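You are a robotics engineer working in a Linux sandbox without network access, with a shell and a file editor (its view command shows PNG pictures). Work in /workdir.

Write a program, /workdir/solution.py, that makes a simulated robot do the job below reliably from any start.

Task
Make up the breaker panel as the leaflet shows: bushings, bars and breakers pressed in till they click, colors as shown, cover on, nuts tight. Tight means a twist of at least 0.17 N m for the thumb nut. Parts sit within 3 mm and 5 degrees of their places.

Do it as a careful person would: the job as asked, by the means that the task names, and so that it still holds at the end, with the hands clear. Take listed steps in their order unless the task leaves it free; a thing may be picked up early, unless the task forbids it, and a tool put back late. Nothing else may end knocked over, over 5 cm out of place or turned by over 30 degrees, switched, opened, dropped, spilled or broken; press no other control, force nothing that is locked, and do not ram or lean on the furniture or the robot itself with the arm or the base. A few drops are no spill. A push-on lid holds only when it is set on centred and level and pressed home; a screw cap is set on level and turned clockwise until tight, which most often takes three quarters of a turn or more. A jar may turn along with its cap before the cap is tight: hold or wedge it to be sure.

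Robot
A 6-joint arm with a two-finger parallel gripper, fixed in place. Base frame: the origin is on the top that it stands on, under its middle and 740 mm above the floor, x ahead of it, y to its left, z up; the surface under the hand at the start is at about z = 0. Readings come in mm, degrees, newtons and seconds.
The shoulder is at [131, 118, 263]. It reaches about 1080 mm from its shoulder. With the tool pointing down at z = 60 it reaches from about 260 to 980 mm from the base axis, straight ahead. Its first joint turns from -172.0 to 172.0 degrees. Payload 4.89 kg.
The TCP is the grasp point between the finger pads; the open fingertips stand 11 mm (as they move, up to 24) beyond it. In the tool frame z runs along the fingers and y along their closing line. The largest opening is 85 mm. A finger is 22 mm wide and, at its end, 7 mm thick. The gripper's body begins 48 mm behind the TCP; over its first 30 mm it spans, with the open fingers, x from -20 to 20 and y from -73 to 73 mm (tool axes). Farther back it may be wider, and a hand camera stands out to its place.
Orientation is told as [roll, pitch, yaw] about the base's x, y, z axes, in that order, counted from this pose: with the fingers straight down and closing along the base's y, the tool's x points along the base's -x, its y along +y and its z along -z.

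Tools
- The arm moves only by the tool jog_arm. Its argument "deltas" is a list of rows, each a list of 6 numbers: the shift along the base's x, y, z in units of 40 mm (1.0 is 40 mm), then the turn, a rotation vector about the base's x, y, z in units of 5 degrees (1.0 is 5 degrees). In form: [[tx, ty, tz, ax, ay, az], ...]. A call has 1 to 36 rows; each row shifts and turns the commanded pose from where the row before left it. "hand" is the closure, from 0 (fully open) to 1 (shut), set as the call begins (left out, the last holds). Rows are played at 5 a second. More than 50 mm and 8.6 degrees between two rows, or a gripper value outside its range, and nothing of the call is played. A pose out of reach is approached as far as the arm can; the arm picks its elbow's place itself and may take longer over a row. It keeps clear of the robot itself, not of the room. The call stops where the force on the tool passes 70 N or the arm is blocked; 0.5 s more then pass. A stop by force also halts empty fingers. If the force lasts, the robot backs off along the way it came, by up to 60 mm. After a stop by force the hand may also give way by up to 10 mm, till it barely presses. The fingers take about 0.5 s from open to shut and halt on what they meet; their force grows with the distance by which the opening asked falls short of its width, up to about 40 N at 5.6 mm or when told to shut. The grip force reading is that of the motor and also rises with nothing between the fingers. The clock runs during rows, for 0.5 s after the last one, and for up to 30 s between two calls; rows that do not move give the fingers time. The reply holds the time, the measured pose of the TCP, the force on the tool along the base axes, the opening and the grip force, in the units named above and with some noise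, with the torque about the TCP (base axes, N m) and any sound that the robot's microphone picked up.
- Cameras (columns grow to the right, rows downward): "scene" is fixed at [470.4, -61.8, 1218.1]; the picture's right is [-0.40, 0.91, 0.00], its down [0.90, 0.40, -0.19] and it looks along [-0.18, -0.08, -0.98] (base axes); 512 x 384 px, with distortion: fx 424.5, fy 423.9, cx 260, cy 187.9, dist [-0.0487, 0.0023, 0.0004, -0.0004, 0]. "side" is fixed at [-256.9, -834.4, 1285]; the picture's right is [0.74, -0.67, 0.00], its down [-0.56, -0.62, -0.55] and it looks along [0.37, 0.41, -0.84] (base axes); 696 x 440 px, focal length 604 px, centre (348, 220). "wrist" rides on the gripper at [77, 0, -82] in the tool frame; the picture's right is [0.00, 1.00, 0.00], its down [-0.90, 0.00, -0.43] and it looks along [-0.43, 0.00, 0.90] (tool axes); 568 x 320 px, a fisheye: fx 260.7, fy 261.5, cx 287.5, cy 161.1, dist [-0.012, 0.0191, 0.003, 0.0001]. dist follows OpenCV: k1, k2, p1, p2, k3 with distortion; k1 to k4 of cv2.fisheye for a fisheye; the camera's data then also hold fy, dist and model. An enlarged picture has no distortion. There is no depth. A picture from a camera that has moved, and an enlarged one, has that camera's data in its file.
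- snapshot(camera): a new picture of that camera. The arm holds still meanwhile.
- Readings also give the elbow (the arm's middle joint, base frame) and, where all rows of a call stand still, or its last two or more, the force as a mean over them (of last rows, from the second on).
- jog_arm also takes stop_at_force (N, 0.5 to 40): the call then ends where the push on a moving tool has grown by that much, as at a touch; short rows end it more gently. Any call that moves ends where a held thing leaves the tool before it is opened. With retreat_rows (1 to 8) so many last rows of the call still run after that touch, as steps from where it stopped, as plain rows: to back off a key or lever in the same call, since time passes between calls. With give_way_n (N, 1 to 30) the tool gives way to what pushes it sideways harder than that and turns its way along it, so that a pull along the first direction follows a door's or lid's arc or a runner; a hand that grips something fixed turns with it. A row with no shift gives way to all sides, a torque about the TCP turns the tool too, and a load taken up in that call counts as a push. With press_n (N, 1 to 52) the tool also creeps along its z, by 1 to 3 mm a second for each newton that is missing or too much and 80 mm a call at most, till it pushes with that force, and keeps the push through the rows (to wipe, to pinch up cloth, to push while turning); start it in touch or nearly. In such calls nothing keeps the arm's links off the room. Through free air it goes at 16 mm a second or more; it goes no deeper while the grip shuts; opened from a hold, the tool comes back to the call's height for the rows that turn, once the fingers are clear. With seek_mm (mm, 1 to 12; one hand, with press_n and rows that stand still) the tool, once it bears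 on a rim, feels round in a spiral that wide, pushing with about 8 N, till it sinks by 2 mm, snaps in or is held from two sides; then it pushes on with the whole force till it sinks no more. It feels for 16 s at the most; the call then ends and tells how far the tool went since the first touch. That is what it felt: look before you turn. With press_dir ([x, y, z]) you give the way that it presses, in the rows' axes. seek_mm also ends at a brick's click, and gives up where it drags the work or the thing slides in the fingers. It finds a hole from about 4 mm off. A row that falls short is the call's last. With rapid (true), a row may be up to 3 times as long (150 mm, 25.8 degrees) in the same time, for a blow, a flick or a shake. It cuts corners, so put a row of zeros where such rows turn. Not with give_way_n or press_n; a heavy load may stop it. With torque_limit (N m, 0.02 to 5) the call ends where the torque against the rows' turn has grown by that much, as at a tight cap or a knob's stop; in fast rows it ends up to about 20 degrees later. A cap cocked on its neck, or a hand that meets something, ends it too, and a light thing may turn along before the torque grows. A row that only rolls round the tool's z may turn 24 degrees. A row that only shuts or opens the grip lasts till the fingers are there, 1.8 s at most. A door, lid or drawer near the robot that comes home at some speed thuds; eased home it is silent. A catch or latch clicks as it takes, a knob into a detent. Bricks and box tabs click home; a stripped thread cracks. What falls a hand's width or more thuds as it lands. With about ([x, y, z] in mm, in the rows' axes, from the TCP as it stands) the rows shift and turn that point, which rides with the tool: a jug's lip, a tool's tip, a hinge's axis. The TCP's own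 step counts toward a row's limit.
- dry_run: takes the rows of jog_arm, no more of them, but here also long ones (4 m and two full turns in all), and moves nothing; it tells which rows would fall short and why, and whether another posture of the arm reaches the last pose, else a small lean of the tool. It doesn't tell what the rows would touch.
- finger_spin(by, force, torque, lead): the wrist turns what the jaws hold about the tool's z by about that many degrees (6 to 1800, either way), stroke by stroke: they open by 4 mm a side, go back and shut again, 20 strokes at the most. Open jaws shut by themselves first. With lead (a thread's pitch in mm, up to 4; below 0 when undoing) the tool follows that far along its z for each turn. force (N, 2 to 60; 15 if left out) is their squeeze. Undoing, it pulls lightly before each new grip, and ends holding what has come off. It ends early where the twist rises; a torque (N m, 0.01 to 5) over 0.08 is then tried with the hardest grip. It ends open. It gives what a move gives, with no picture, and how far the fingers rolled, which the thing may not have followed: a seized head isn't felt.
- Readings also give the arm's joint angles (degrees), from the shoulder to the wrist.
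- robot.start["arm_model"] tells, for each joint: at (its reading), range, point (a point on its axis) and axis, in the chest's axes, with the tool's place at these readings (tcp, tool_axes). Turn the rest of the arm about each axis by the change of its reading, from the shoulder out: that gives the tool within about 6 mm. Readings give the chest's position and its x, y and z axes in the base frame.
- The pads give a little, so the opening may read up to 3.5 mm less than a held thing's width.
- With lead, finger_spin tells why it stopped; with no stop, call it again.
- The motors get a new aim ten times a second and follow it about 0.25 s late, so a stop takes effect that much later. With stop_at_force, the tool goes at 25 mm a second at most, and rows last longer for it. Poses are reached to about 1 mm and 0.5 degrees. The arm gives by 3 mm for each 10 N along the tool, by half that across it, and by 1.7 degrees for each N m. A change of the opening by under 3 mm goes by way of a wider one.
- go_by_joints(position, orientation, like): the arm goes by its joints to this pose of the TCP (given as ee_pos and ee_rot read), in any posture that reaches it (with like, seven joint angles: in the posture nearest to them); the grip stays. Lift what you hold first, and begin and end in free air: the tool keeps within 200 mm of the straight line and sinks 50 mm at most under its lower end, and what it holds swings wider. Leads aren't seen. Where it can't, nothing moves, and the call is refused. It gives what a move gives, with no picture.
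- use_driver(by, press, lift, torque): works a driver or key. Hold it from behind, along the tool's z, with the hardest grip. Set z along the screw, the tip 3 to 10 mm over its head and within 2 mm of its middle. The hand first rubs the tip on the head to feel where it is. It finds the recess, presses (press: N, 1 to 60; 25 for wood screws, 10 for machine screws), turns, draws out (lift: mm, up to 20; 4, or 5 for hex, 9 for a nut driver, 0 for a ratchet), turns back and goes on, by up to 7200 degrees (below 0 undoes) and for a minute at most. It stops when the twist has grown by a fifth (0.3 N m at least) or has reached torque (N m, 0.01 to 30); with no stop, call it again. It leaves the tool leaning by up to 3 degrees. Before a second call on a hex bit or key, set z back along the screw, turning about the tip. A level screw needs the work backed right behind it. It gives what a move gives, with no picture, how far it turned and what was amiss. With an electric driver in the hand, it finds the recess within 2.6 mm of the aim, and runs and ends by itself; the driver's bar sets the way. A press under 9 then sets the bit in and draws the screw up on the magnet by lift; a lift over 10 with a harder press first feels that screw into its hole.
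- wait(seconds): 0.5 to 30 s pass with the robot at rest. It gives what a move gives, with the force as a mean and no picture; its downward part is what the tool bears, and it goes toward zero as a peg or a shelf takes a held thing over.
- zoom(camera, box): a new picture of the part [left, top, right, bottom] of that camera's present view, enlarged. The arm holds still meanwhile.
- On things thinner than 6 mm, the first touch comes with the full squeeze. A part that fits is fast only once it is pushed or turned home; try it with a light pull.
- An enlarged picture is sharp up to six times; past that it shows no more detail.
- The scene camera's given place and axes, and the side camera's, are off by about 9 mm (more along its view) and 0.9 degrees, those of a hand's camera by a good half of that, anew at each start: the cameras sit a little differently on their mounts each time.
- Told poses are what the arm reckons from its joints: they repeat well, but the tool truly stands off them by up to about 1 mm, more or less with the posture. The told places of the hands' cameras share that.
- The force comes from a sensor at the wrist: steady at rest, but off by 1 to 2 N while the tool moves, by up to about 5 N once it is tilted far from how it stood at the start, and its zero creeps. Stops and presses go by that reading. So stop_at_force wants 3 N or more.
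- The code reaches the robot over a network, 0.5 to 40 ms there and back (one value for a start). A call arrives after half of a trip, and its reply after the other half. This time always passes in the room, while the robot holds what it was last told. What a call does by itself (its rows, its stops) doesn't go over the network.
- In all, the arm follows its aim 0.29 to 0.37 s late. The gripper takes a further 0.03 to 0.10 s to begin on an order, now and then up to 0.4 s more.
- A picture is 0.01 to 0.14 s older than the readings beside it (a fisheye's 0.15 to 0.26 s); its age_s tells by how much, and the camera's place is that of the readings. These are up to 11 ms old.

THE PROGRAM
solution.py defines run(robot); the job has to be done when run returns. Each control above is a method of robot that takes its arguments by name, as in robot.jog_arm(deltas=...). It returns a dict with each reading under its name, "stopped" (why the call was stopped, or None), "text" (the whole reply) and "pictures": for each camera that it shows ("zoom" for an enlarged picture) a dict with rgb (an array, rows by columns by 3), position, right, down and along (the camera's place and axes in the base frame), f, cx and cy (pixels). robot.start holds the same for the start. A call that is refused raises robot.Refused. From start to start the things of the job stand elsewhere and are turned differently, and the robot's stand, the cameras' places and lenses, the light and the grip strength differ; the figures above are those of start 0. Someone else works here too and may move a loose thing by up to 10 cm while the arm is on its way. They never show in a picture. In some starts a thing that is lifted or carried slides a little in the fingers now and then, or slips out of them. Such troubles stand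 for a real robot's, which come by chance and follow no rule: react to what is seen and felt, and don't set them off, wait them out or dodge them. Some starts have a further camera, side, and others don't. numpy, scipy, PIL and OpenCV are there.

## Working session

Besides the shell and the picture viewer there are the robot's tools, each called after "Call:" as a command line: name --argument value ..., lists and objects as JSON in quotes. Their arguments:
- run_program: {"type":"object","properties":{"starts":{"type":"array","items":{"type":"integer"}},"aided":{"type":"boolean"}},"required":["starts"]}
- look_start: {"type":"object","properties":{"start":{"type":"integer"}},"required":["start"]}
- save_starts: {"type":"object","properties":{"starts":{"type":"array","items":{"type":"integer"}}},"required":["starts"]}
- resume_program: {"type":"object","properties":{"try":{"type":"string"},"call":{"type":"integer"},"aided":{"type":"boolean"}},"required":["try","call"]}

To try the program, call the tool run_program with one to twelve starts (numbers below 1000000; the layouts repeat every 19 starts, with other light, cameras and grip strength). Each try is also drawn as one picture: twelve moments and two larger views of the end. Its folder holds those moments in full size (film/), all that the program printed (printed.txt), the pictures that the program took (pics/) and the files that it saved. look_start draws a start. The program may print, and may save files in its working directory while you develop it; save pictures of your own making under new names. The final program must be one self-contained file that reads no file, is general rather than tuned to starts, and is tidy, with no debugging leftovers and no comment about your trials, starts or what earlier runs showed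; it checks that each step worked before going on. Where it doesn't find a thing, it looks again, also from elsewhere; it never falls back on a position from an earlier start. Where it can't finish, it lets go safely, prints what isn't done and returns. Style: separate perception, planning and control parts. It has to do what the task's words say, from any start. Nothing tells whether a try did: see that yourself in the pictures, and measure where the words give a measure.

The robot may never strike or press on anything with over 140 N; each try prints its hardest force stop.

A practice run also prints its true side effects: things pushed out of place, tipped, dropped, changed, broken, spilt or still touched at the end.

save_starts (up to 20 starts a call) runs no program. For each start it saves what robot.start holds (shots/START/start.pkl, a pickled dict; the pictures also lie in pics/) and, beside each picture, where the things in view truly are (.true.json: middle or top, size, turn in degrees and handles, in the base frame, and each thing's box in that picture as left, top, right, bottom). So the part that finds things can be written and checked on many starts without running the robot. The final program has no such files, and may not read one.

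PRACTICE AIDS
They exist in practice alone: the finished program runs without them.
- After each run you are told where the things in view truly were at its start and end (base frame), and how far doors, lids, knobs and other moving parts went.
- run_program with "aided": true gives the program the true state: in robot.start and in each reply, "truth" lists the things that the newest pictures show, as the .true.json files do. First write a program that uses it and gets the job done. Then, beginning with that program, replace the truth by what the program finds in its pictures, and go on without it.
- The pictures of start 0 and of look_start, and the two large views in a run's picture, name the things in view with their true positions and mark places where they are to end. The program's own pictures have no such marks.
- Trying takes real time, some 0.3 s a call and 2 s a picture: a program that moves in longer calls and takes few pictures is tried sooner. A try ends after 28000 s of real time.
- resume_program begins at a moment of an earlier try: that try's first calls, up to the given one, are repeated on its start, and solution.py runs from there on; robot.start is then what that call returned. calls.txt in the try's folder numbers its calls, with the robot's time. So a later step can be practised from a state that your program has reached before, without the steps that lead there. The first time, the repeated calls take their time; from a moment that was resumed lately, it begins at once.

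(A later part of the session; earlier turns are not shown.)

```bash
cd /workdir && ls && cat src/a_geometry.py src/b_models.py
```

```text
ba.py
ba2.py
build.py
cal0.npy
cal0f.npy
collect.py
dev.py
e1.py
finemodel.py
harness.py
kin.py
lf.py
lib0.py
meas.py
mech.py
mont.py
off.py
pics
probe.py
runs
shots
solution.py
src
start0
t.py
t2.py
t3.py
v
"""Assemble the kitchen breaker panel from its leaflet.

The parts of this file: geometry, models, perception, planning, control, the job.
Lengths are in mm, angles in degrees, forces in N; poses are 4 x 4 matrices in the base frame.
"""
import itertools
from dataclasses import dataclass, field

import cv2
import numpy as np
from scipy.optimize import least_squares
from scipy.spatial.transform import Rotation, Slerp


# ======================================================================================
# Geometry
# ======================================================================================

TOOL_DOWN = np.diag([-1.0, 1.0, -1.0, 1.0])
UP = np.array([0.0, 0.0, 1.0])


def shift(x=0.0, y=0.0, z=0.0):
    pose = np.eye(4)
    pose[:3, 3] = x, y, z
    return pose


def turn(axes, degrees):
    pose = np.eye(4)
    pose[:3, :3] = Rotation.from_euler(axes, degrees, degrees=True).as_matrix()
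    return pose


def nudge(six):
    """Pose from a shift and a rotation vector."""
    pose = shift(*six[:3])
    pose[:3, :3] = Rotation.from_rotvec(six[3:], degrees=True).as_matrix()
    return pose


def inverse(pose):
    return np.linalg.inv(pose)


def apply(pose, points):
    return np.asarray(points, float) @ pose[:3, :3].T + pose[:3, 3]


def raised(pose, dz):
    return shift(z=dz) @ pose


def heading(pose):
    return float(np.degrees(np.arctan2(pose[1, 0], pose[0, 0])))


def tilt(pose):
    return float(np.degrees(np.arccos(np.clip(pose[2, 2], -1, 1))))


def wrap(degrees):
    return (degrees + 180.0) % 360.0 - 180.0


def difference(start, goal):
    """Shift and rotation vector, along the base axes, that lead from one pose to another."""
    spin = Rotation.from_matrix(goal[:3, :3] @ start[:3, :3].T).as_rotvec(degrees=True)
    return np.r_[goal[:3, 3] - start[:3, 3], spin]


def apart(first, second):
    """Distance and angle between two poses."""
    step = difference(first, second)
    return float(np.linalg.norm(step[:3])), float(np.linalg.norm(step[3:]))


def unit(vectors):
    return vectors / np.maximum(np.linalg.norm(vectors, axis=-1, keepdims=True), 1e-9)


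def lattice(xs, ys, zs):
    return np.array(list(itertools.product(np.atleast_1d(xs), np.atleast_1d(ys), np.atleast_1d(zs))), float)


class Shape:
    """A rigid thing: solid boxes and drums, the edges that a camera sees, and patches of known look."""

    def __init__(self, spacing=3.0):
        self.spacing = spacing
        self.boxes, self.drums, self.patches = [], [], []
        self.points, self.tangents = np.zeros((0, 3)), np.zeros((0, 3))

    def line(self, start, end):
        start, end = np.array(start, float), np.array(end, float)
        count = max(2, int(np.linalg.norm(end - start) / self.spacing + 0.37))
        share = (np.arange(count)[:, None] + 1.0) / (count + 1)
        self.points = np.vstack([self.points, start + share * (end - start)])
        self.tangents = np.vstack([self.tangents, np.tile(unit(end - start), (count, 1))])
        return self

    def frame(self, xs, ys, z):
        for x in xs:
            self.line((x, ys[0], z), (x, ys[1], z))
        for y in ys:
            self.line((xs[0], y, z), (xs[1], y, z))
        return self

    def ring(self, radius, z, centre=(0.0, 0.0)):
        angles = np.linspace(0, 2 * np.pi, max(12, int(8 * radius / self.spacing + 0.37)), endpoint=False)
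        cos, sin, zero = np.cos(angles), np.sin(angles), np.zeros_like(angles)
        self.points = np.vstack([self.points, np.c_[centre[0] + radius * cos, centre[1] + radius * sin, zero + z]])
        self.tangents = np.vstack([self.tangents, np.c_[-sin, cos, zero]])
        return self

    def box(self, xs, ys, zs):
        self.boxes.append(np.array([xs, ys, zs], float).T)
        for x, y in itertools.product(xs, ys):
            self.line((x, y, zs[0]), (x, y, zs[1]))
        return self.frame(xs, ys, zs[0]).frame(xs, ys, zs[1])

    def drum(self, radius, zs):
        self.drums.append((radius, *zs))
        return self.ring(radius, zs[0]).ring(radius, zs[1])

    def patch(self, look, points):
        self.patches.append((look, np.asarray(points, float)))
        return self

    def hides(self, points, eye, slack=0.3):
        """Which points have this shape between themselves and the eye (all in the shape's frame)."""
        rays = eye - points
        rays = np.where(np.abs(rays) < 1e-9, 1e-9, rays)
        hidden = np.zeros(len(points), bool)
        for low, high in self.boxes:
            first, second = (low + slack - points) / rays, (high - slack - points) / rays
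            enter, leave = np.minimum(first, second).max(1), np.maximum(first, second).min(1)
            hidden |= np.maximum(enter, 0) < np.minimum(leave, 1)
        for radius, bottom, top in self.drums:
            first, second = (bottom + slack - points[:, 2]) / rays[:, 2], (top - slack - points[:, 2]) / rays[:, 2]
            enter, leave = np.maximum(np.minimum(first, second), 0), np.minimum(np.maximum(first, second), 1)
            nearest = -(points[:, :2] * rays[:, :2]).sum(1) / (rays[:, :2] ** 2).sum(1)
            nearest = np.minimum(np.maximum(nearest, enter), leave)
            miss = np.linalg.norm(points[:, :2] + nearest[:, None] * rays[:, :2], axis=1)
            hidden |= (enter < leave) & (miss < radius - slack)
        return hidden

    def outline(self, eye):
        """Edge points and their directions that are in view from the eye, with the drums' flanks."""
        flanks = Shape(self.spacing / 2)
        for radius, bottom, top in self.drums:
            if np.hypot(*eye[:2]) > 2 * radius:
                spread = np.arccos(radius / np.hypot(*eye[:2]))
                for angle in np.arctan2(eye[1], eye[0]) + np.array([spread, -spread]):
                    x, y = radius * np.cos(angle), radius * np.sin(angle)
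                    flanks.line((x, y, bottom), (x, y, top))
        points, tangents = np.vstack([self.points, flanks.points]), np.vstack([self.tangents, flanks.tangents])
        seen = ~self.hides(points, eye) & (np.abs((unit(eye - points) * tangents).sum(1)) < 0.95)
        return points[seen], tangents[seen]

    def corners(self):
        """Points that span the shape."""
        spans = [lattice(*box.T) for box in self.boxes]
        spans += [Shape().ring(r, bottom).ring(r, top).points for r, bottom, top in self.drums]
        return np.vstack(spans)


# ======================================================================================
# Models: the parts, the panel, the leaflet and the gripper, each in its own frame
# ======================================================================================

@dataclass(eq=False)
class Kind:
    """A sort of part. Its origin is the middle of its underside, its axes are the panel's once it is fitted."""
    name: str
    family: str
    shape: Shape
    period: float           # it looks the same after this turn about z; 0 for a round part
    grip_width: float
    grip_height: float      # of the fingertips over the underside
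    grip_offset: float = 0.0
    slots: int = 0

    def headings(self, step):
        return np.arange(0.0, self.period or step, step)


def bushing(name, colour, radius):
    shape = Shape(2.0).drum(radius - 1.5, (0, 8)).drum(radius + 2, (8, 11)).drum(radius, (11, 21.3))
    shape.ring(radius - 4.1, 22).patch(colour, Shape(8).ring(radius - 2, 22).points)
    shape.patch("not " + colour, lattice([-2, 2], [-2, 2], 22)).patch("not " + colour, Shape(12).ring(radius + 14, 22).points)
    return Kind(name, "bushing", shape, 0, 2 * radius, 13.0)


def thumb_nut():
    shape = Shape(2.0).drum(11.2, (3.5, 14.6)).ring(3.2, 15).patch("gold", Shape(6).ring(7.5, 15).points)
    shape.patch("pit", [[0, 0, 15]]).patch("not gold", Shape(12).ring(23, 15).points)
    return Kind("thumb nut", "nut", shape, 0, 22.4, 6.5)


def bar(name, base_look):
    screws = np.linspace(-43, 43, 8)
    shape = Shape(2.5).box((-8, 8), (-55, 55), (0, 13)).box((-4.75, 4.75), (-51, 51), (13, 21))
    for y in screws:
        shape.line((-3.3, y, 22), (3.3, y, 22))
    shape.patch("ink", lattice([-1, 1], screws, 22)).patch("not ink", lattice(0, screws[1:] - 6.1, 22))
    shape.patch("not dark", lattice(0, screws[1:] - 6.1, 22)).patch("not ink", lattice(0, [-67.5, -55.5, 55.5, 67.5], 22))
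    shape.patch(base_look, lattice([-6.5, 6.5], screws, 13))
    return Kind(name, "bar", shape, 180, 9.5, 15.0)


def breaker(colour, slots):
    half = 12.5 * slots - 0.4
    shape = Shape(3.0).box((-37.5, 37.5), (-half, half), (0, 51)).box((-22.3, 22.3), (-half, half), (51, 63))
    shape.box((3, 11), (6.1 - half, half - 6.1), (63, 74))
    screws = [0.0] if slots == 1 else [-12.5, 12.5]
    for y in screws:
        shape.ring(2.9, 53, (-30.7, y))
    across = np.linspace(3.5 - half, half - 3.5, 1 + slots)
    shape.patch(colour, lattice([-21, -2, 0], across, 63)).patch(colour, lattice([15, 19], across, 63))
    shape.patch("dark", lattice([-34, -27], across, 51)).patch("dark", lattice([28, 34], across, 51))
    shape.patch("dark", lattice(7, across / 3, 74)).patch("near spot", lattice(-30.7, screws, 53))
    shape.patch("near ink" if colour in ("yellow", "white") else "near chalk", lattice([-15, -10], across * 0.6, 63))
    return Kind("main breaker" if colour == "slate" else colour + " breaker", "breaker", shape, 360, 44.6, 54.5, slots=slots)


def panel_cover():
    shape = Shape(6.0).frame((-100, 114), (-167, 167), 2).frame((-23, 23), (-140, 140), 2)
    shape.boxes.append(np.array([[-100, -167, 0], [114, 167, 2]], float))
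    shape.frame((61.5, 91.3), (-150, -61), 2).frame((-89.5, -39), (45, 156), 2)
    shape.box((35, 45), (-30, 30), (2, 22)).box((-45, -35), (-30, 30), (2, 22))
    shape.ring(3.3, 2, (0, STUD_Y)).ring(3.3, 2, (0, -STUD_Y))
    shape.patch("yellow", lattice([65, 88], [-146, -105, -65], 2)).patch("dark", lattice([-40, 40], [-26, 0, 26], 22))
    shape.patch("light", lattice([-86, -42], [49, 100, 152], 2))
    shape.patch("not yellow", [[56, -105, 2], [97, -105, 2], [76, -156, 2], [76, -55, 2]])
    return Kind("cover", "cover", shape, 360, 10.0, 5.0, grip_offset=40.0)


# The panel's origin is on the table, midway between its studs; x points to the row of holes.
FLOOR_Z, DECK_Z, RIM_Z, STUD_TOP_Z, STUD_Y = 20.0, 27.0, 82.0, 100.0, 153.0
SLOT_Y = 127.0 - 25.4 * np.arange(11)
HOLES = [(74.0, y) for y in (115.0, 50.0, -8.0, -66.0, -124.0)]
BAR_SEATS = [(-69.0, 72.0), (-69.0, -72.0)]
DIGITS = np.c_[[-20.5, -20.15, -19.9, -20.1, -19.85, -20.05, -18.85, -20.05, -20.0, -20.25, -20.5],
               SLOT_Y + [0.4, 0.15, -0.1, -0.1, 0.35, 0.45, 0.2, 0.25, 0.15, -0.2, 0.3], np.full(11, 26.7)]
PANEL_SOLIDS = [((-97, -95), (-165, 165), (0, RIM_Z)), ((109, 111), (-165, 165), (0, RIM_Z)),
                ((-97, 111), (163, 165), (0, RIM_Z)), ((-97, 111), (-165, -163), (0, RIM_Z)),
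                ((-108, 122), (-177, 177), (0, FLOOR_Z)), ((-43, 43), (-144, 144), (0, 35)),
                ((-12, 12), (145, 163), (70, 83)), ((-12, 12), (-163, -145), (70, 83)),
                ((-3, 3), (150, 156), (RIM_Z, STUD_TOP_Z)), ((-3, 3), (-156, -150), (RIM_Z, STUD_TOP_Z))]

FEEDER_BUSHING, CABLE_BUSHING = bushing("feeder bushing", "blue", 15.0), bushing("cable bushing", "red", 12.0)
NEUTRAL_BAR, GROUND_BAR = bar("neutral bar", "not near green"), bar("ground bar", "near green")
BREAKERS = {colour: breaker(colour, slots) for colour, slots in
            (("slate", 2), ("red", 2), ("yellow", 1), ("blue", 1), ("white", 1), ("green", 1))}
COVER, NUT = panel_cover(), thumb_nut()


def panel_shape():
    shape = Shape(8.0)
    for solid in PANEL_SOLIDS:
        shape.box(*solid)
    shape.patch("near chalk", DIGITS).patch("dark", lattice([-33, -4, 6], SLOT_Y[::2], DECK_Z))
    return shape.patch("near copper", lattice(24, SLOT_Y, 41))


PANEL = panel_shape()

# The leaflet's x runs up the sheet from the table, its y to the left; it leans back on a stand.
LEAFLET_LEAN = turn("y", -60.0)
LEAFLET_VIEW_MIDDLE = np.array([51.0, -101.4, 0.0])
LEAFLET_SLOTS = lattice(45.5, -101.4 + SLOT_Y * 0.2945, 0)


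def leaflet_shape():
    shape = Shape(5.0).frame((16.5, 85), (-154.2, -48.7), 0).frame((42.5, 55.5), (-142.5, -60.2), 0)
    shape.frame((66.5, 75.5), (-145.7, -118.7), 0).frame((23, 37.5), (-87.7, -55.7), 0)
    shape.ring(3.6, 0, (49, -56.2)).ring(3.6, 0, (49, -146.5))
    shape.boxes.append(np.array([[0, -210, -8], [306, 210, 0]], float))
    shape.patch("near yellow", lattice(71, [-141, -132, -123], 0))
    shape.patch("not light", np.vstack([lattice(22, [-148, -125, -100], 0), lattice(79, [-110, -85, -55], 0),
                                        lattice([50, 71], [110, 130], 0), lattice(228, [115, 150, 180], 0)]))
    return shape.patch("light", np.vstack([lattice([22, 50, 79], [-190, -163, -40, 25, 180], 0),
                                           lattice(290, [-60, -130, -200], 0)]))


LEAFLET = leaflet_shape()

CAMERA_IN_TOOL = np.array([[0, -0.9035, -0.4286, 77], [1, 0, 0, 0], [0, -0.4286, 0.9035, -81.6], [0, 0, 0, 1]])
CAMERA_HOUSING = Shape(12.0).box((38, 106), (-16, 16), (-120, -78))
PEDESTAL = Shape(20.0).box((-130, 155), (-220, 130), (68, 102))


def fingertip_reach(opening):
    """How far the fingertips stand beyond the TCP."""
    return float(np.interp(opening, [17, 25, 34.5, 42.5, 55, 68.5, 77, 85], [24.2, 23.9, 23, 22.2, 19.7, 16.6, 13.7, 10.7]))


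def gripper_shape(opening):
    tip, shape = fingertip_reach(opening), Shape(7.0)
    steps = [(11, 0, 7, 0, 37.5), (7.5, 7, 13.5, 6, 38), (14, 0, 24, 36, 41), (14, 5, 33, 41, 47),
             (14, 5, 42, 47, 55), (14, 5, 56, 55, 72)]
    for side, (half, inner, outer, low, high) in itertools.product((-1, 1), steps):
        across = sorted(side * min(opening / 2 + depth, 73) for depth in (inner, outer))
        shape.box((-half, half), across, (tip - high, tip - low))
    shape.spacing = 14.0
    shape.box((-14, 14), (-73, 73), (-92, -55)).box((-20, 20), (-42, 42), (-100, -48))
    return shape.box((-38, 38), (-38, 38), (-160, -100)).box((-56, -28), (-19, 19), (-122, -82))
```

```bash
cd /workdir && cat src/c_perception.py
```

```text
# ======================================================================================
# Perception
# ======================================================================================

def ramp(values, start, end):
    return np.clip((values - start) / (end - start), 0, 1).astype(np.float32)


@dataclass
class Lens:
    """What is learned about the hand camera: how it sits on its mount, and the colour that it gives the table."""
    mount: np.ndarray = field(default_factory=lambda: np.eye(4))
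    white: np.ndarray = field(default_factory=lambda: np.full(3, 150.0))

    def balance(self, views):
        pixels = np.vstack([view.rgb[::4, ::4].reshape(-1, 3) for view in views]).astype(float)
        brightness = pixels.mean(1)
        low, high = np.percentile(brightness, [65, 90])
        self.white = np.median(pixels[(brightness >= low) & (brightness <= high)], axis=0)


class View:
    """An enlarged picture of the hand camera, with the things that stand in its way."""

    def __init__(self, picture, lens, distance, screens=()):
        self.rgb, self.lens, self.screens = picture["rgb"], lens, list(screens)
        self.focal, self.middle = picture["f"], np.array([picture["cx"], picture["cy"]]) - 0.5
        self.pixels_per_mm = self.focal / distance
        self.told = shift(*picture["position"])
        self.told[:3, :3] = Rotation.from_matrix(np.c_[picture["right"], picture["down"], picture["along"]]).as_matrix()
        self.cache = {}

    @property
    def pose(self):
        return self.told @ self.lens.mount

    @property
    def eye(self):
        return self.pose[:3, 3]

    def matrix(self):
        optics = np.array([[self.focal, 0, self.middle[0]], [0, self.focal, self.middle[1]], [0, 0, 1]])
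        return optics @ inverse(self.pose)[:3]

    def project(self, points):
        matrix = self.matrix()
        image = points @ matrix[:, :3].T + matrix[:, 3]
        return image[..., :2] / np.maximum(image[..., 2:], 1e-3)

    def screen(self, shape, pose):
        self.screens.append((shape, pose))
        self.cache.pop("weights", None)

    def sees(self, points):
        pixels = self.project(points)
        seen = np.all((pixels > 4) & (pixels < np.array(self.rgb.shape[1::-1]) - 5), axis=1)
        for shape, pose in self.screens:
            local = inverse(pose)
            seen &= ~shape.hides(apply(local, points), apply(local, self.eye), slack=-1.5)
        return seen

    def weights(self):
        """How much each pixel counts: most where it looks straight down, nothing where a screen covers it."""
        if "weights" not in self.cache:
            rows, columns = np.indices(self.rgb.shape[:2])
            rays = unit(np.dstack([columns - self.middle[0], rows - self.middle[1], np.full(rows.shape, self.focal)]))
            weights = (np.clip(-rays @ self.pose[2, :3], 0, 1) ** 10).astype(np.float32)
            for shape, pose in self.screens:
                for low, high in shape.boxes:
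                    corners = apply(pose, lattice(*np.c_[low - 2, high + 2]))
                    corners = np.vstack([(1 - s) * corners[:, None] + s * corners for s in np.linspace(0, 1, 9)]).reshape(-1, 3)
                    corners = corners[apply(inverse(self.pose), corners)[:, 2] > 12]
                    if len(corners) > 2:
                        cv2.fillConvexPoly(weights, cv2.convexHull(self.project(corners).astype(np.int32)), 0)
            self.cache["weights"] = weights
        return self.cache["weights"]

    def kernel(self, size):
        return cv2.getStructuringElement(cv2.MORPH_ELLIPSE, (max(3, int(size * self.pixels_per_mm) | 1),) * 2)

    def look(self, name):
        """For each pixel, how far (0 to 1) it has the named look."""
        if name.startswith("not "):
            return 1 - self.look(name[4:])
        if name not in self.cache:
            near = name.startswith("near ")
            self.cache[name] = cv2.dilate(self.look(name[5:]), self.kernel(6)) if near else self.judge(name)
        return self.cache[name]

    def judge(self, name):
        red, green, blue = np.moveaxis(self.rgb.astype(np.float32) / self.lens.white.astype(np.float32), -1, 0)
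        most, least = np.maximum(np.maximum(red, green), blue), np.minimum(np.minimum(red, green), blue)

        def excess(amount, start, end):
            return ramp(amount / (most + 0.12), start, end)

        def stands_out(level, size, operation, start, end):
            return ramp(cv2.morphologyEx(np.log(level + 0.15), operation, self.kernel(size)), start, end)

        return {
            "dark": lambda: ramp(most, 0.62, 0.42),
            "light": lambda: ramp(least, 0.45, 0.65),
            "white": lambda: ramp(least, 0.55, 0.8),
            "slate": lambda: ramp(most, 0.85, 0.65) * excess(most - least, 0.32, 0.2),
            "red": lambda: excess(red - np.maximum(green, blue), 0.22, 0.38),
            "blue": lambda: excess(blue - red, 0.25, 0.4) * excess(blue - green, 0.08, 0.18),
            "green": lambda: excess(green - np.maximum(red, blue), 0.05, 0.15),
            "yellow": lambda: excess(np.minimum(red, green) - blue, 0.22, 0.38),
            "gold": lambda: excess(np.minimum(red, green) - blue, 0.1, 0.22),
            "copper": lambda: excess(red - blue, 0.2, 0.4),
            "chalk": lambda: stands_out(least, 7, cv2.MORPH_TOPHAT, 0.25, 0.6),
            "spot": lambda: stands_out(least, 10, cv2.MORPH_TOPHAT, 0.15, 0.5),
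            "pit": lambda: stands_out(most, 10, cv2.MORPH_BLACKHAT, 0.15, 0.5),
            "ink": lambda: cv2.dilate(stands_out(most, 4, cv2.MORPH_BLACKHAT, 0.05, 0.2), self.kernel(1.6)),
        }[name]()

    def smooth(self):
        if "smooth" not in self.cache:
            self.cache["smooth"] = cv2.GaussianBlur(np.log(self.rgb / self.lens.white + 0.15).astype(np.float32), (0, 0), 1.0)
        return self.cache["smooth"]

    def grain(self):
        """The direction of the edges near each pixel, as cosine and sine of the doubled angle."""
        if "grain" not in self.cache:
            across, down = (cv2.Sobel(self.smooth(), -1, *order) / 8 for order in ((1, 0), (0, 1)))
            power = (across ** 2 + down ** 2).sum(2) + 0.02 ** 2
            both = np.dstack([(across ** 2 - down ** 2).sum(2) / power, 2 * (across * down).sum(2) / power])
            self.cache["grain"] = cv2.GaussianBlur(both, (0, 0), 0.4 * self.pixels_per_mm)
        return self.cache["grain"]

    @staticmethod
    def sample(image, pixels):
        flat = pixels.reshape(pixels.shape[0], -1, 2).astype(np.float32)
        values = cv2.remap(image, flat[..., 0], flat[..., 1], cv2.INTER_LINEAR, borderMode=cv2.BORDER_REPLICATE)
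        return values.reshape(pixels.shape[:-1] + image.shape[2:])

    def normals(self, points, tangents):
        along = unit(self.project(points + 0.1 * tangents) - self.project(points))
        return np.c_[-along[:, 1], along[:, 0]]

    def edges(self, points, tangents, reach):
        """For each outline point the edge found beside it: its pixel, its normal and how far it is to be trusted."""
        pixels, normals = self.project(points), self.normals(points, tangents)
        reach = max(1.5, reach * self.pixels_per_mm)
        steps = np.arange(-reach - 1, reach + 1.01, 0.5)
        along = np.c_[normals[:, 1], -normals[:, 0]][:, None, None] * np.array([-2, 0, 2])[:, None]
        profile = self.sample(self.smooth(), pixels[:, None, None] + normals[:, None, None] * steps[:, None, None] + along).mean(2)
        slope, steps = np.linalg.norm(profile[:, 2:] - profile[:, :-2], axis=-1), steps[1:-1]
        peak = (slope[:, 1:-1] >= slope[:, 2:]) & (slope[:, 1:-1] > slope[:, :-2])
        merit = np.sqrt(slope[:, 1:-1]) * peak * np.exp(-(steps[1:-1] / reach) ** 2)
        rows, best = np.arange(len(pixels)), merit.argmax(1) + 1
        before, top, after = (slope[rows, best + k] for k in (-1, 0, 1))
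        offset = steps[best] + 0.25 * (before - after) / np.minimum(before - 2 * top + after, -1e-6)
        return pixels + normals * np.clip(offset, -reach, reach)[:, None], normals, ramp(top, 0.015, 0.08) * (merit.max(1) > 0)


class Plan:
    """Views laid over each other as seen from above, to search for things by their patches."""
    MARGIN = 260.0

    def __init__(self, views, middle, reach, cell):
        self.views, self.cell, self.layers = views, cell, {}
        self.pad, self.size = int(self.MARGIN / cell), int(2 * reach / cell) + 1
        self.corner = np.asarray(middle[:2], float) - (self.size // 2) * cell

    def layer(self, look, z):
        if (look, z) not in self.layers:
            start, side = self.corner - self.pad * self.cell, self.size + 2 * self.pad
            plane = np.array([[0, self.cell, start[0]], [self.cell, 0, start[1]], [0, 0, z], [0, 0, 1]])
            total = np.zeros((side, side, 2), np.float32)
            for view in self.views:
                both = np.dstack([view.look(look) * view.weights(), view.weights()])
                both = cv2.blur(both, (int(self.cell * view.pixels_per_mm) | 1,) * 2)
                total += cv2.warpPerspective(both, view.matrix() @ plane, (side, side), flags=cv2.INTER_LINEAR | cv2.WARP_INVERSE_MAP)
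            self.layers[look, z] = (total[..., 0] + 3e-4) / (total[..., 1] + 1e-3)
        return self.layers[look, z]

    def search(self, shape, rest, headings, count=1, spacing=20.0):
        """The likeliest poses, with their scores, of a shape that rests as given and may be shifted and turned."""
        best, best_heading = np.zeros((2, self.size, self.size), np.float32)
        for angle in headings:
            score = np.ones_like(best)
            for look, points in shape.patches:
                total = np.zeros_like(best)
                for x, y, z in apply(turn("z", angle) @ rest, points):
                    row, column = self.pad + round(x / self.cell), self.pad + round(y / self.cell)
                    total += self.layer(look, round(z))[row:row + self.size, column:column + self.size]
                score *= total / len(points)
            best_heading[score > best] = angle
            np.maximum(best, score, out=best)
        found = []
        for _ in range(count):
            row, column = np.unravel_index(best.argmax(), best.shape)
            x, y = self.corner + self.cell * np.array([row, column])
            found.append((float(best[row, column]), shift(x, y) @ turn("z", best_heading[row, column]) @ rest))
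            cv2.circle(best, (int(column), int(row)), int(spacing / self.cell), 0, -1)
        return found


def visible_outline(view, shape, pose):
    points, tangents = shape.outline(apply(inverse(pose), view.eye))
    points, tangents = apply(pose, points), tangents @ pose[:3, :3].T
    seen = view.sees(points)
    return points[seen], tangents[seen]


def fit_outline(views, shape, guess, frame, spans):
    """Move a shape till its outline lies on the pictures' edges. Returns its pose and the share of edges that agree.

    spans tells how far it may be shifted along and turned about the axes of the frame.
    """
    spans, local = np.array(spans, float), inverse(frame)
    size = np.linalg.norm(apply(local @ guess, shape.points), axis=1).mean()
    grain_step = np.r_[np.full(3, 1.0), np.full(3, np.degrees(1.0 / size))]

    def motion(six):
        return frame @ nudge(six) @ local

    counts = (spans / grain_step).astype(int)
    shifts = lattice(*(np.arange(-n, n + 1) * step for n, step in zip(counts[:3], grain_step[:3])))
    turns = lattice(*(np.arange(-n, n + 1) * step for n, step in zip(counts[3:], grain_step[3:])))
    scores = np.zeros((len(turns), len(shifts)))
    for view in views:
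        points, tangents = visible_outline(view, shape, guess)
        for row, spin in enumerate(turns if len(points) else []):
            move = motion(np.r_[0, 0, 0, spin])
            turned = apply(move, points)
            x, y = view.normals(turned, tangents @ move[:3, :3].T).T
            grain = view.sample(view.grain(), view.project(turned + (shifts @ frame[:3, :3].T)[:, None]))
            scores[row] += grain[..., 0] @ (x * x - y * y) + grain[..., 1] @ (2 * x * y)
    row, column = np.unravel_index(scores.argmax(), scores.shape)
    six = np.r_[shifts[column], turns[row]] * (scores.max() > 0)

    free, agreement = np.flatnonzero(spans), 0.0
    for reach in (2.0, 1.4, 1.0, 0.8, 0.8):
        slopes, misses, agreeing = [np.diag(0.5 / spans[free])], [0.5 * six[free] / spans[free]], []
        for view in views:
            points, tangents = visible_outline(view, shape, motion(six) @ guess)
            if len(points) < 8:
                continue
            pixels, normals, trust = view.edges(points, tangents, reach)
            unmoved = apply(inverse(motion(six)), points)

            def miss(trial):
                return ((view.project(apply(motion(trial), unmoved)) - pixels) * normals).sum(1) / view.pixels_per_mm

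            now = miss(six)
            weight = trust / np.hypot(1, now / (0.3 * reach))
            slopes.append(np.array([(miss(six + 1e-3 * np.eye(6)[k]) - now) / 1e-3 * weight for k in free]).T)
            misses.append(now * weight)
            agreeing.append(trust * (np.abs(now) < max(0.6, 1 / view.pixels_per_mm)))
        if not agreeing:
            return guess, 0.0
        six[free] -= np.linalg.lstsq(np.vstack(slopes), np.concatenate(misses), rcond=None)[0]
        agreement = float(np.concatenate(agreeing).mean())
    return motion(six) @ guess, agreement


def find_panel(views):
    """A rough pose of the panel and its score, from the one view that shows it best."""
    found = []
    for view in views:
        foot = view.eye - view.pose[:3, 2] * view.eye[2] / view.pose[2, 2]
        found += Plan([view], foot, 300, 3).search(PANEL, np.eye(4), np.arange(0, 360, 3))
    return max(found, key=lambda candidate: candidate[0])


def digit_pixels(view, guess):
    """Pairs of a slot's index and the pixel of its number's centre of ink."""
    headings = heading(guess) + np.arange(-6, 6.1, 1.5)
    _, pose = Plan([view], guess[:3, 3], 36, 2).search(PANEL, shift(z=guess[2, 3]), headings)[0]
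    window = lattice(np.arange(-8, 8.1, 0.25), np.arange(-9, 9.1, 0.25), 0)
    whiteness, found = (view.rgb / view.lens.white).min(2).astype(np.float32), []
    for index, digit in enumerate(DIGITS):
        centre = apply(pose, digit)
        for _ in range(3):
            points = centre + window @ pose[:3, :3].T
            level = view.sample(whiteness, view.project(points))
            ground, top = np.percentile(level, [40, 97])
            ink = ramp(level, ground + 0.25 * (top - ground), top + 1e-3) + 1e-6
            centre = ink @ points / ink.sum()
        if view.sees(points[::50]).all() and top > 1.8 * ground and 10 < ink.sum() / 16 < 70:
            found.append((index, view.project(centre)))
    return found


def calibrate(views, lens, guess):
    """Fit the camera's mount and the panel's pose to the slot numbers. Returns the pose, or None if they disagree."""
    sightings = [(view, *pair) for view in views for pair in digit_pixels(view, guess)]
    if len(sightings) < 33:
        return None

    def panel_pose(values):
        return guess @ nudge(np.r_[values[6:9], 0, 0, values[9]])

    def misses(values):
        lens.mount, digits = nudge(values[:6]), apply(panel_pose(values), DIGITS)
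        return np.concatenate([(view.project(digits[index]) - pixel) / view.pixels_per_mm for view, index, pixel in sightings])

    values = least_squares(misses, np.zeros(10), loss="cauchy", f_scale=2.0).x
    values = least_squares(misses, values, loss="cauchy", f_scale=0.25).x
    return panel_pose(values) if np.percentile(np.abs(misses(values)), 75) < 0.4 else None


def find_leaflet(views, table_z, middle, reach):
    plan = Plan(views, middle, reach, 4)
    return plan.search(LEAFLET, shift(z=table_z) @ LEAFLET_LEAN, np.arange(0, 360, 2.5))[0]


def read_leaflet(view, guess):
    """The leaflet's pose and the breakers that its picture from above shows, from slot 1 on; None if unclear."""
    frame = shift(*apply(guess, LEAFLET_VIEW_MIDDLE))
    pose, agreement = fit_outline([view], LEAFLET, guess, frame, (9, 9, 0, 0, 0, 4))
    pose, agreement = fit_outline([view], LEAFLET, pose, frame, (0.9, 0.9, 0.9, 0, 0, 0.5))
    window = lattice(np.linspace(-1.5, 1.5, 5), np.linspace(-1.8, 1.8, 5), 0)

    def colour_at(point):
        return np.median(view.sample(view.rgb, view.project(apply(pose, point + window))), axis=0).astype(float)

    paper = colour_at(LEAFLET_VIEW_MIDDLE + [0, 62, 0])
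    colours = []
    for point in LEAFLET_SLOTS:
        red, green, blue = shade = colour_at(point) / paper
        if np.ptp(shade) < 0.3 * shade.max() + 0.03:
            colours.append("white" if shade.max() > 0.55 else "slate")
        elif red == shade.max():
            colours.append("yellow" if green > 0.55 * red else "red")
        else:
            colours.append("blue" if blue > green else "green")
    order = []
    while colours:
        kind = BREAKERS[colours[0]]
        if agreement < 0.5 or colours[:kind.slots] != [colours[0]] * kind.slots:
            return None
        order.append(kind)
        del colours[:kind.slots]
    return pose, order
```

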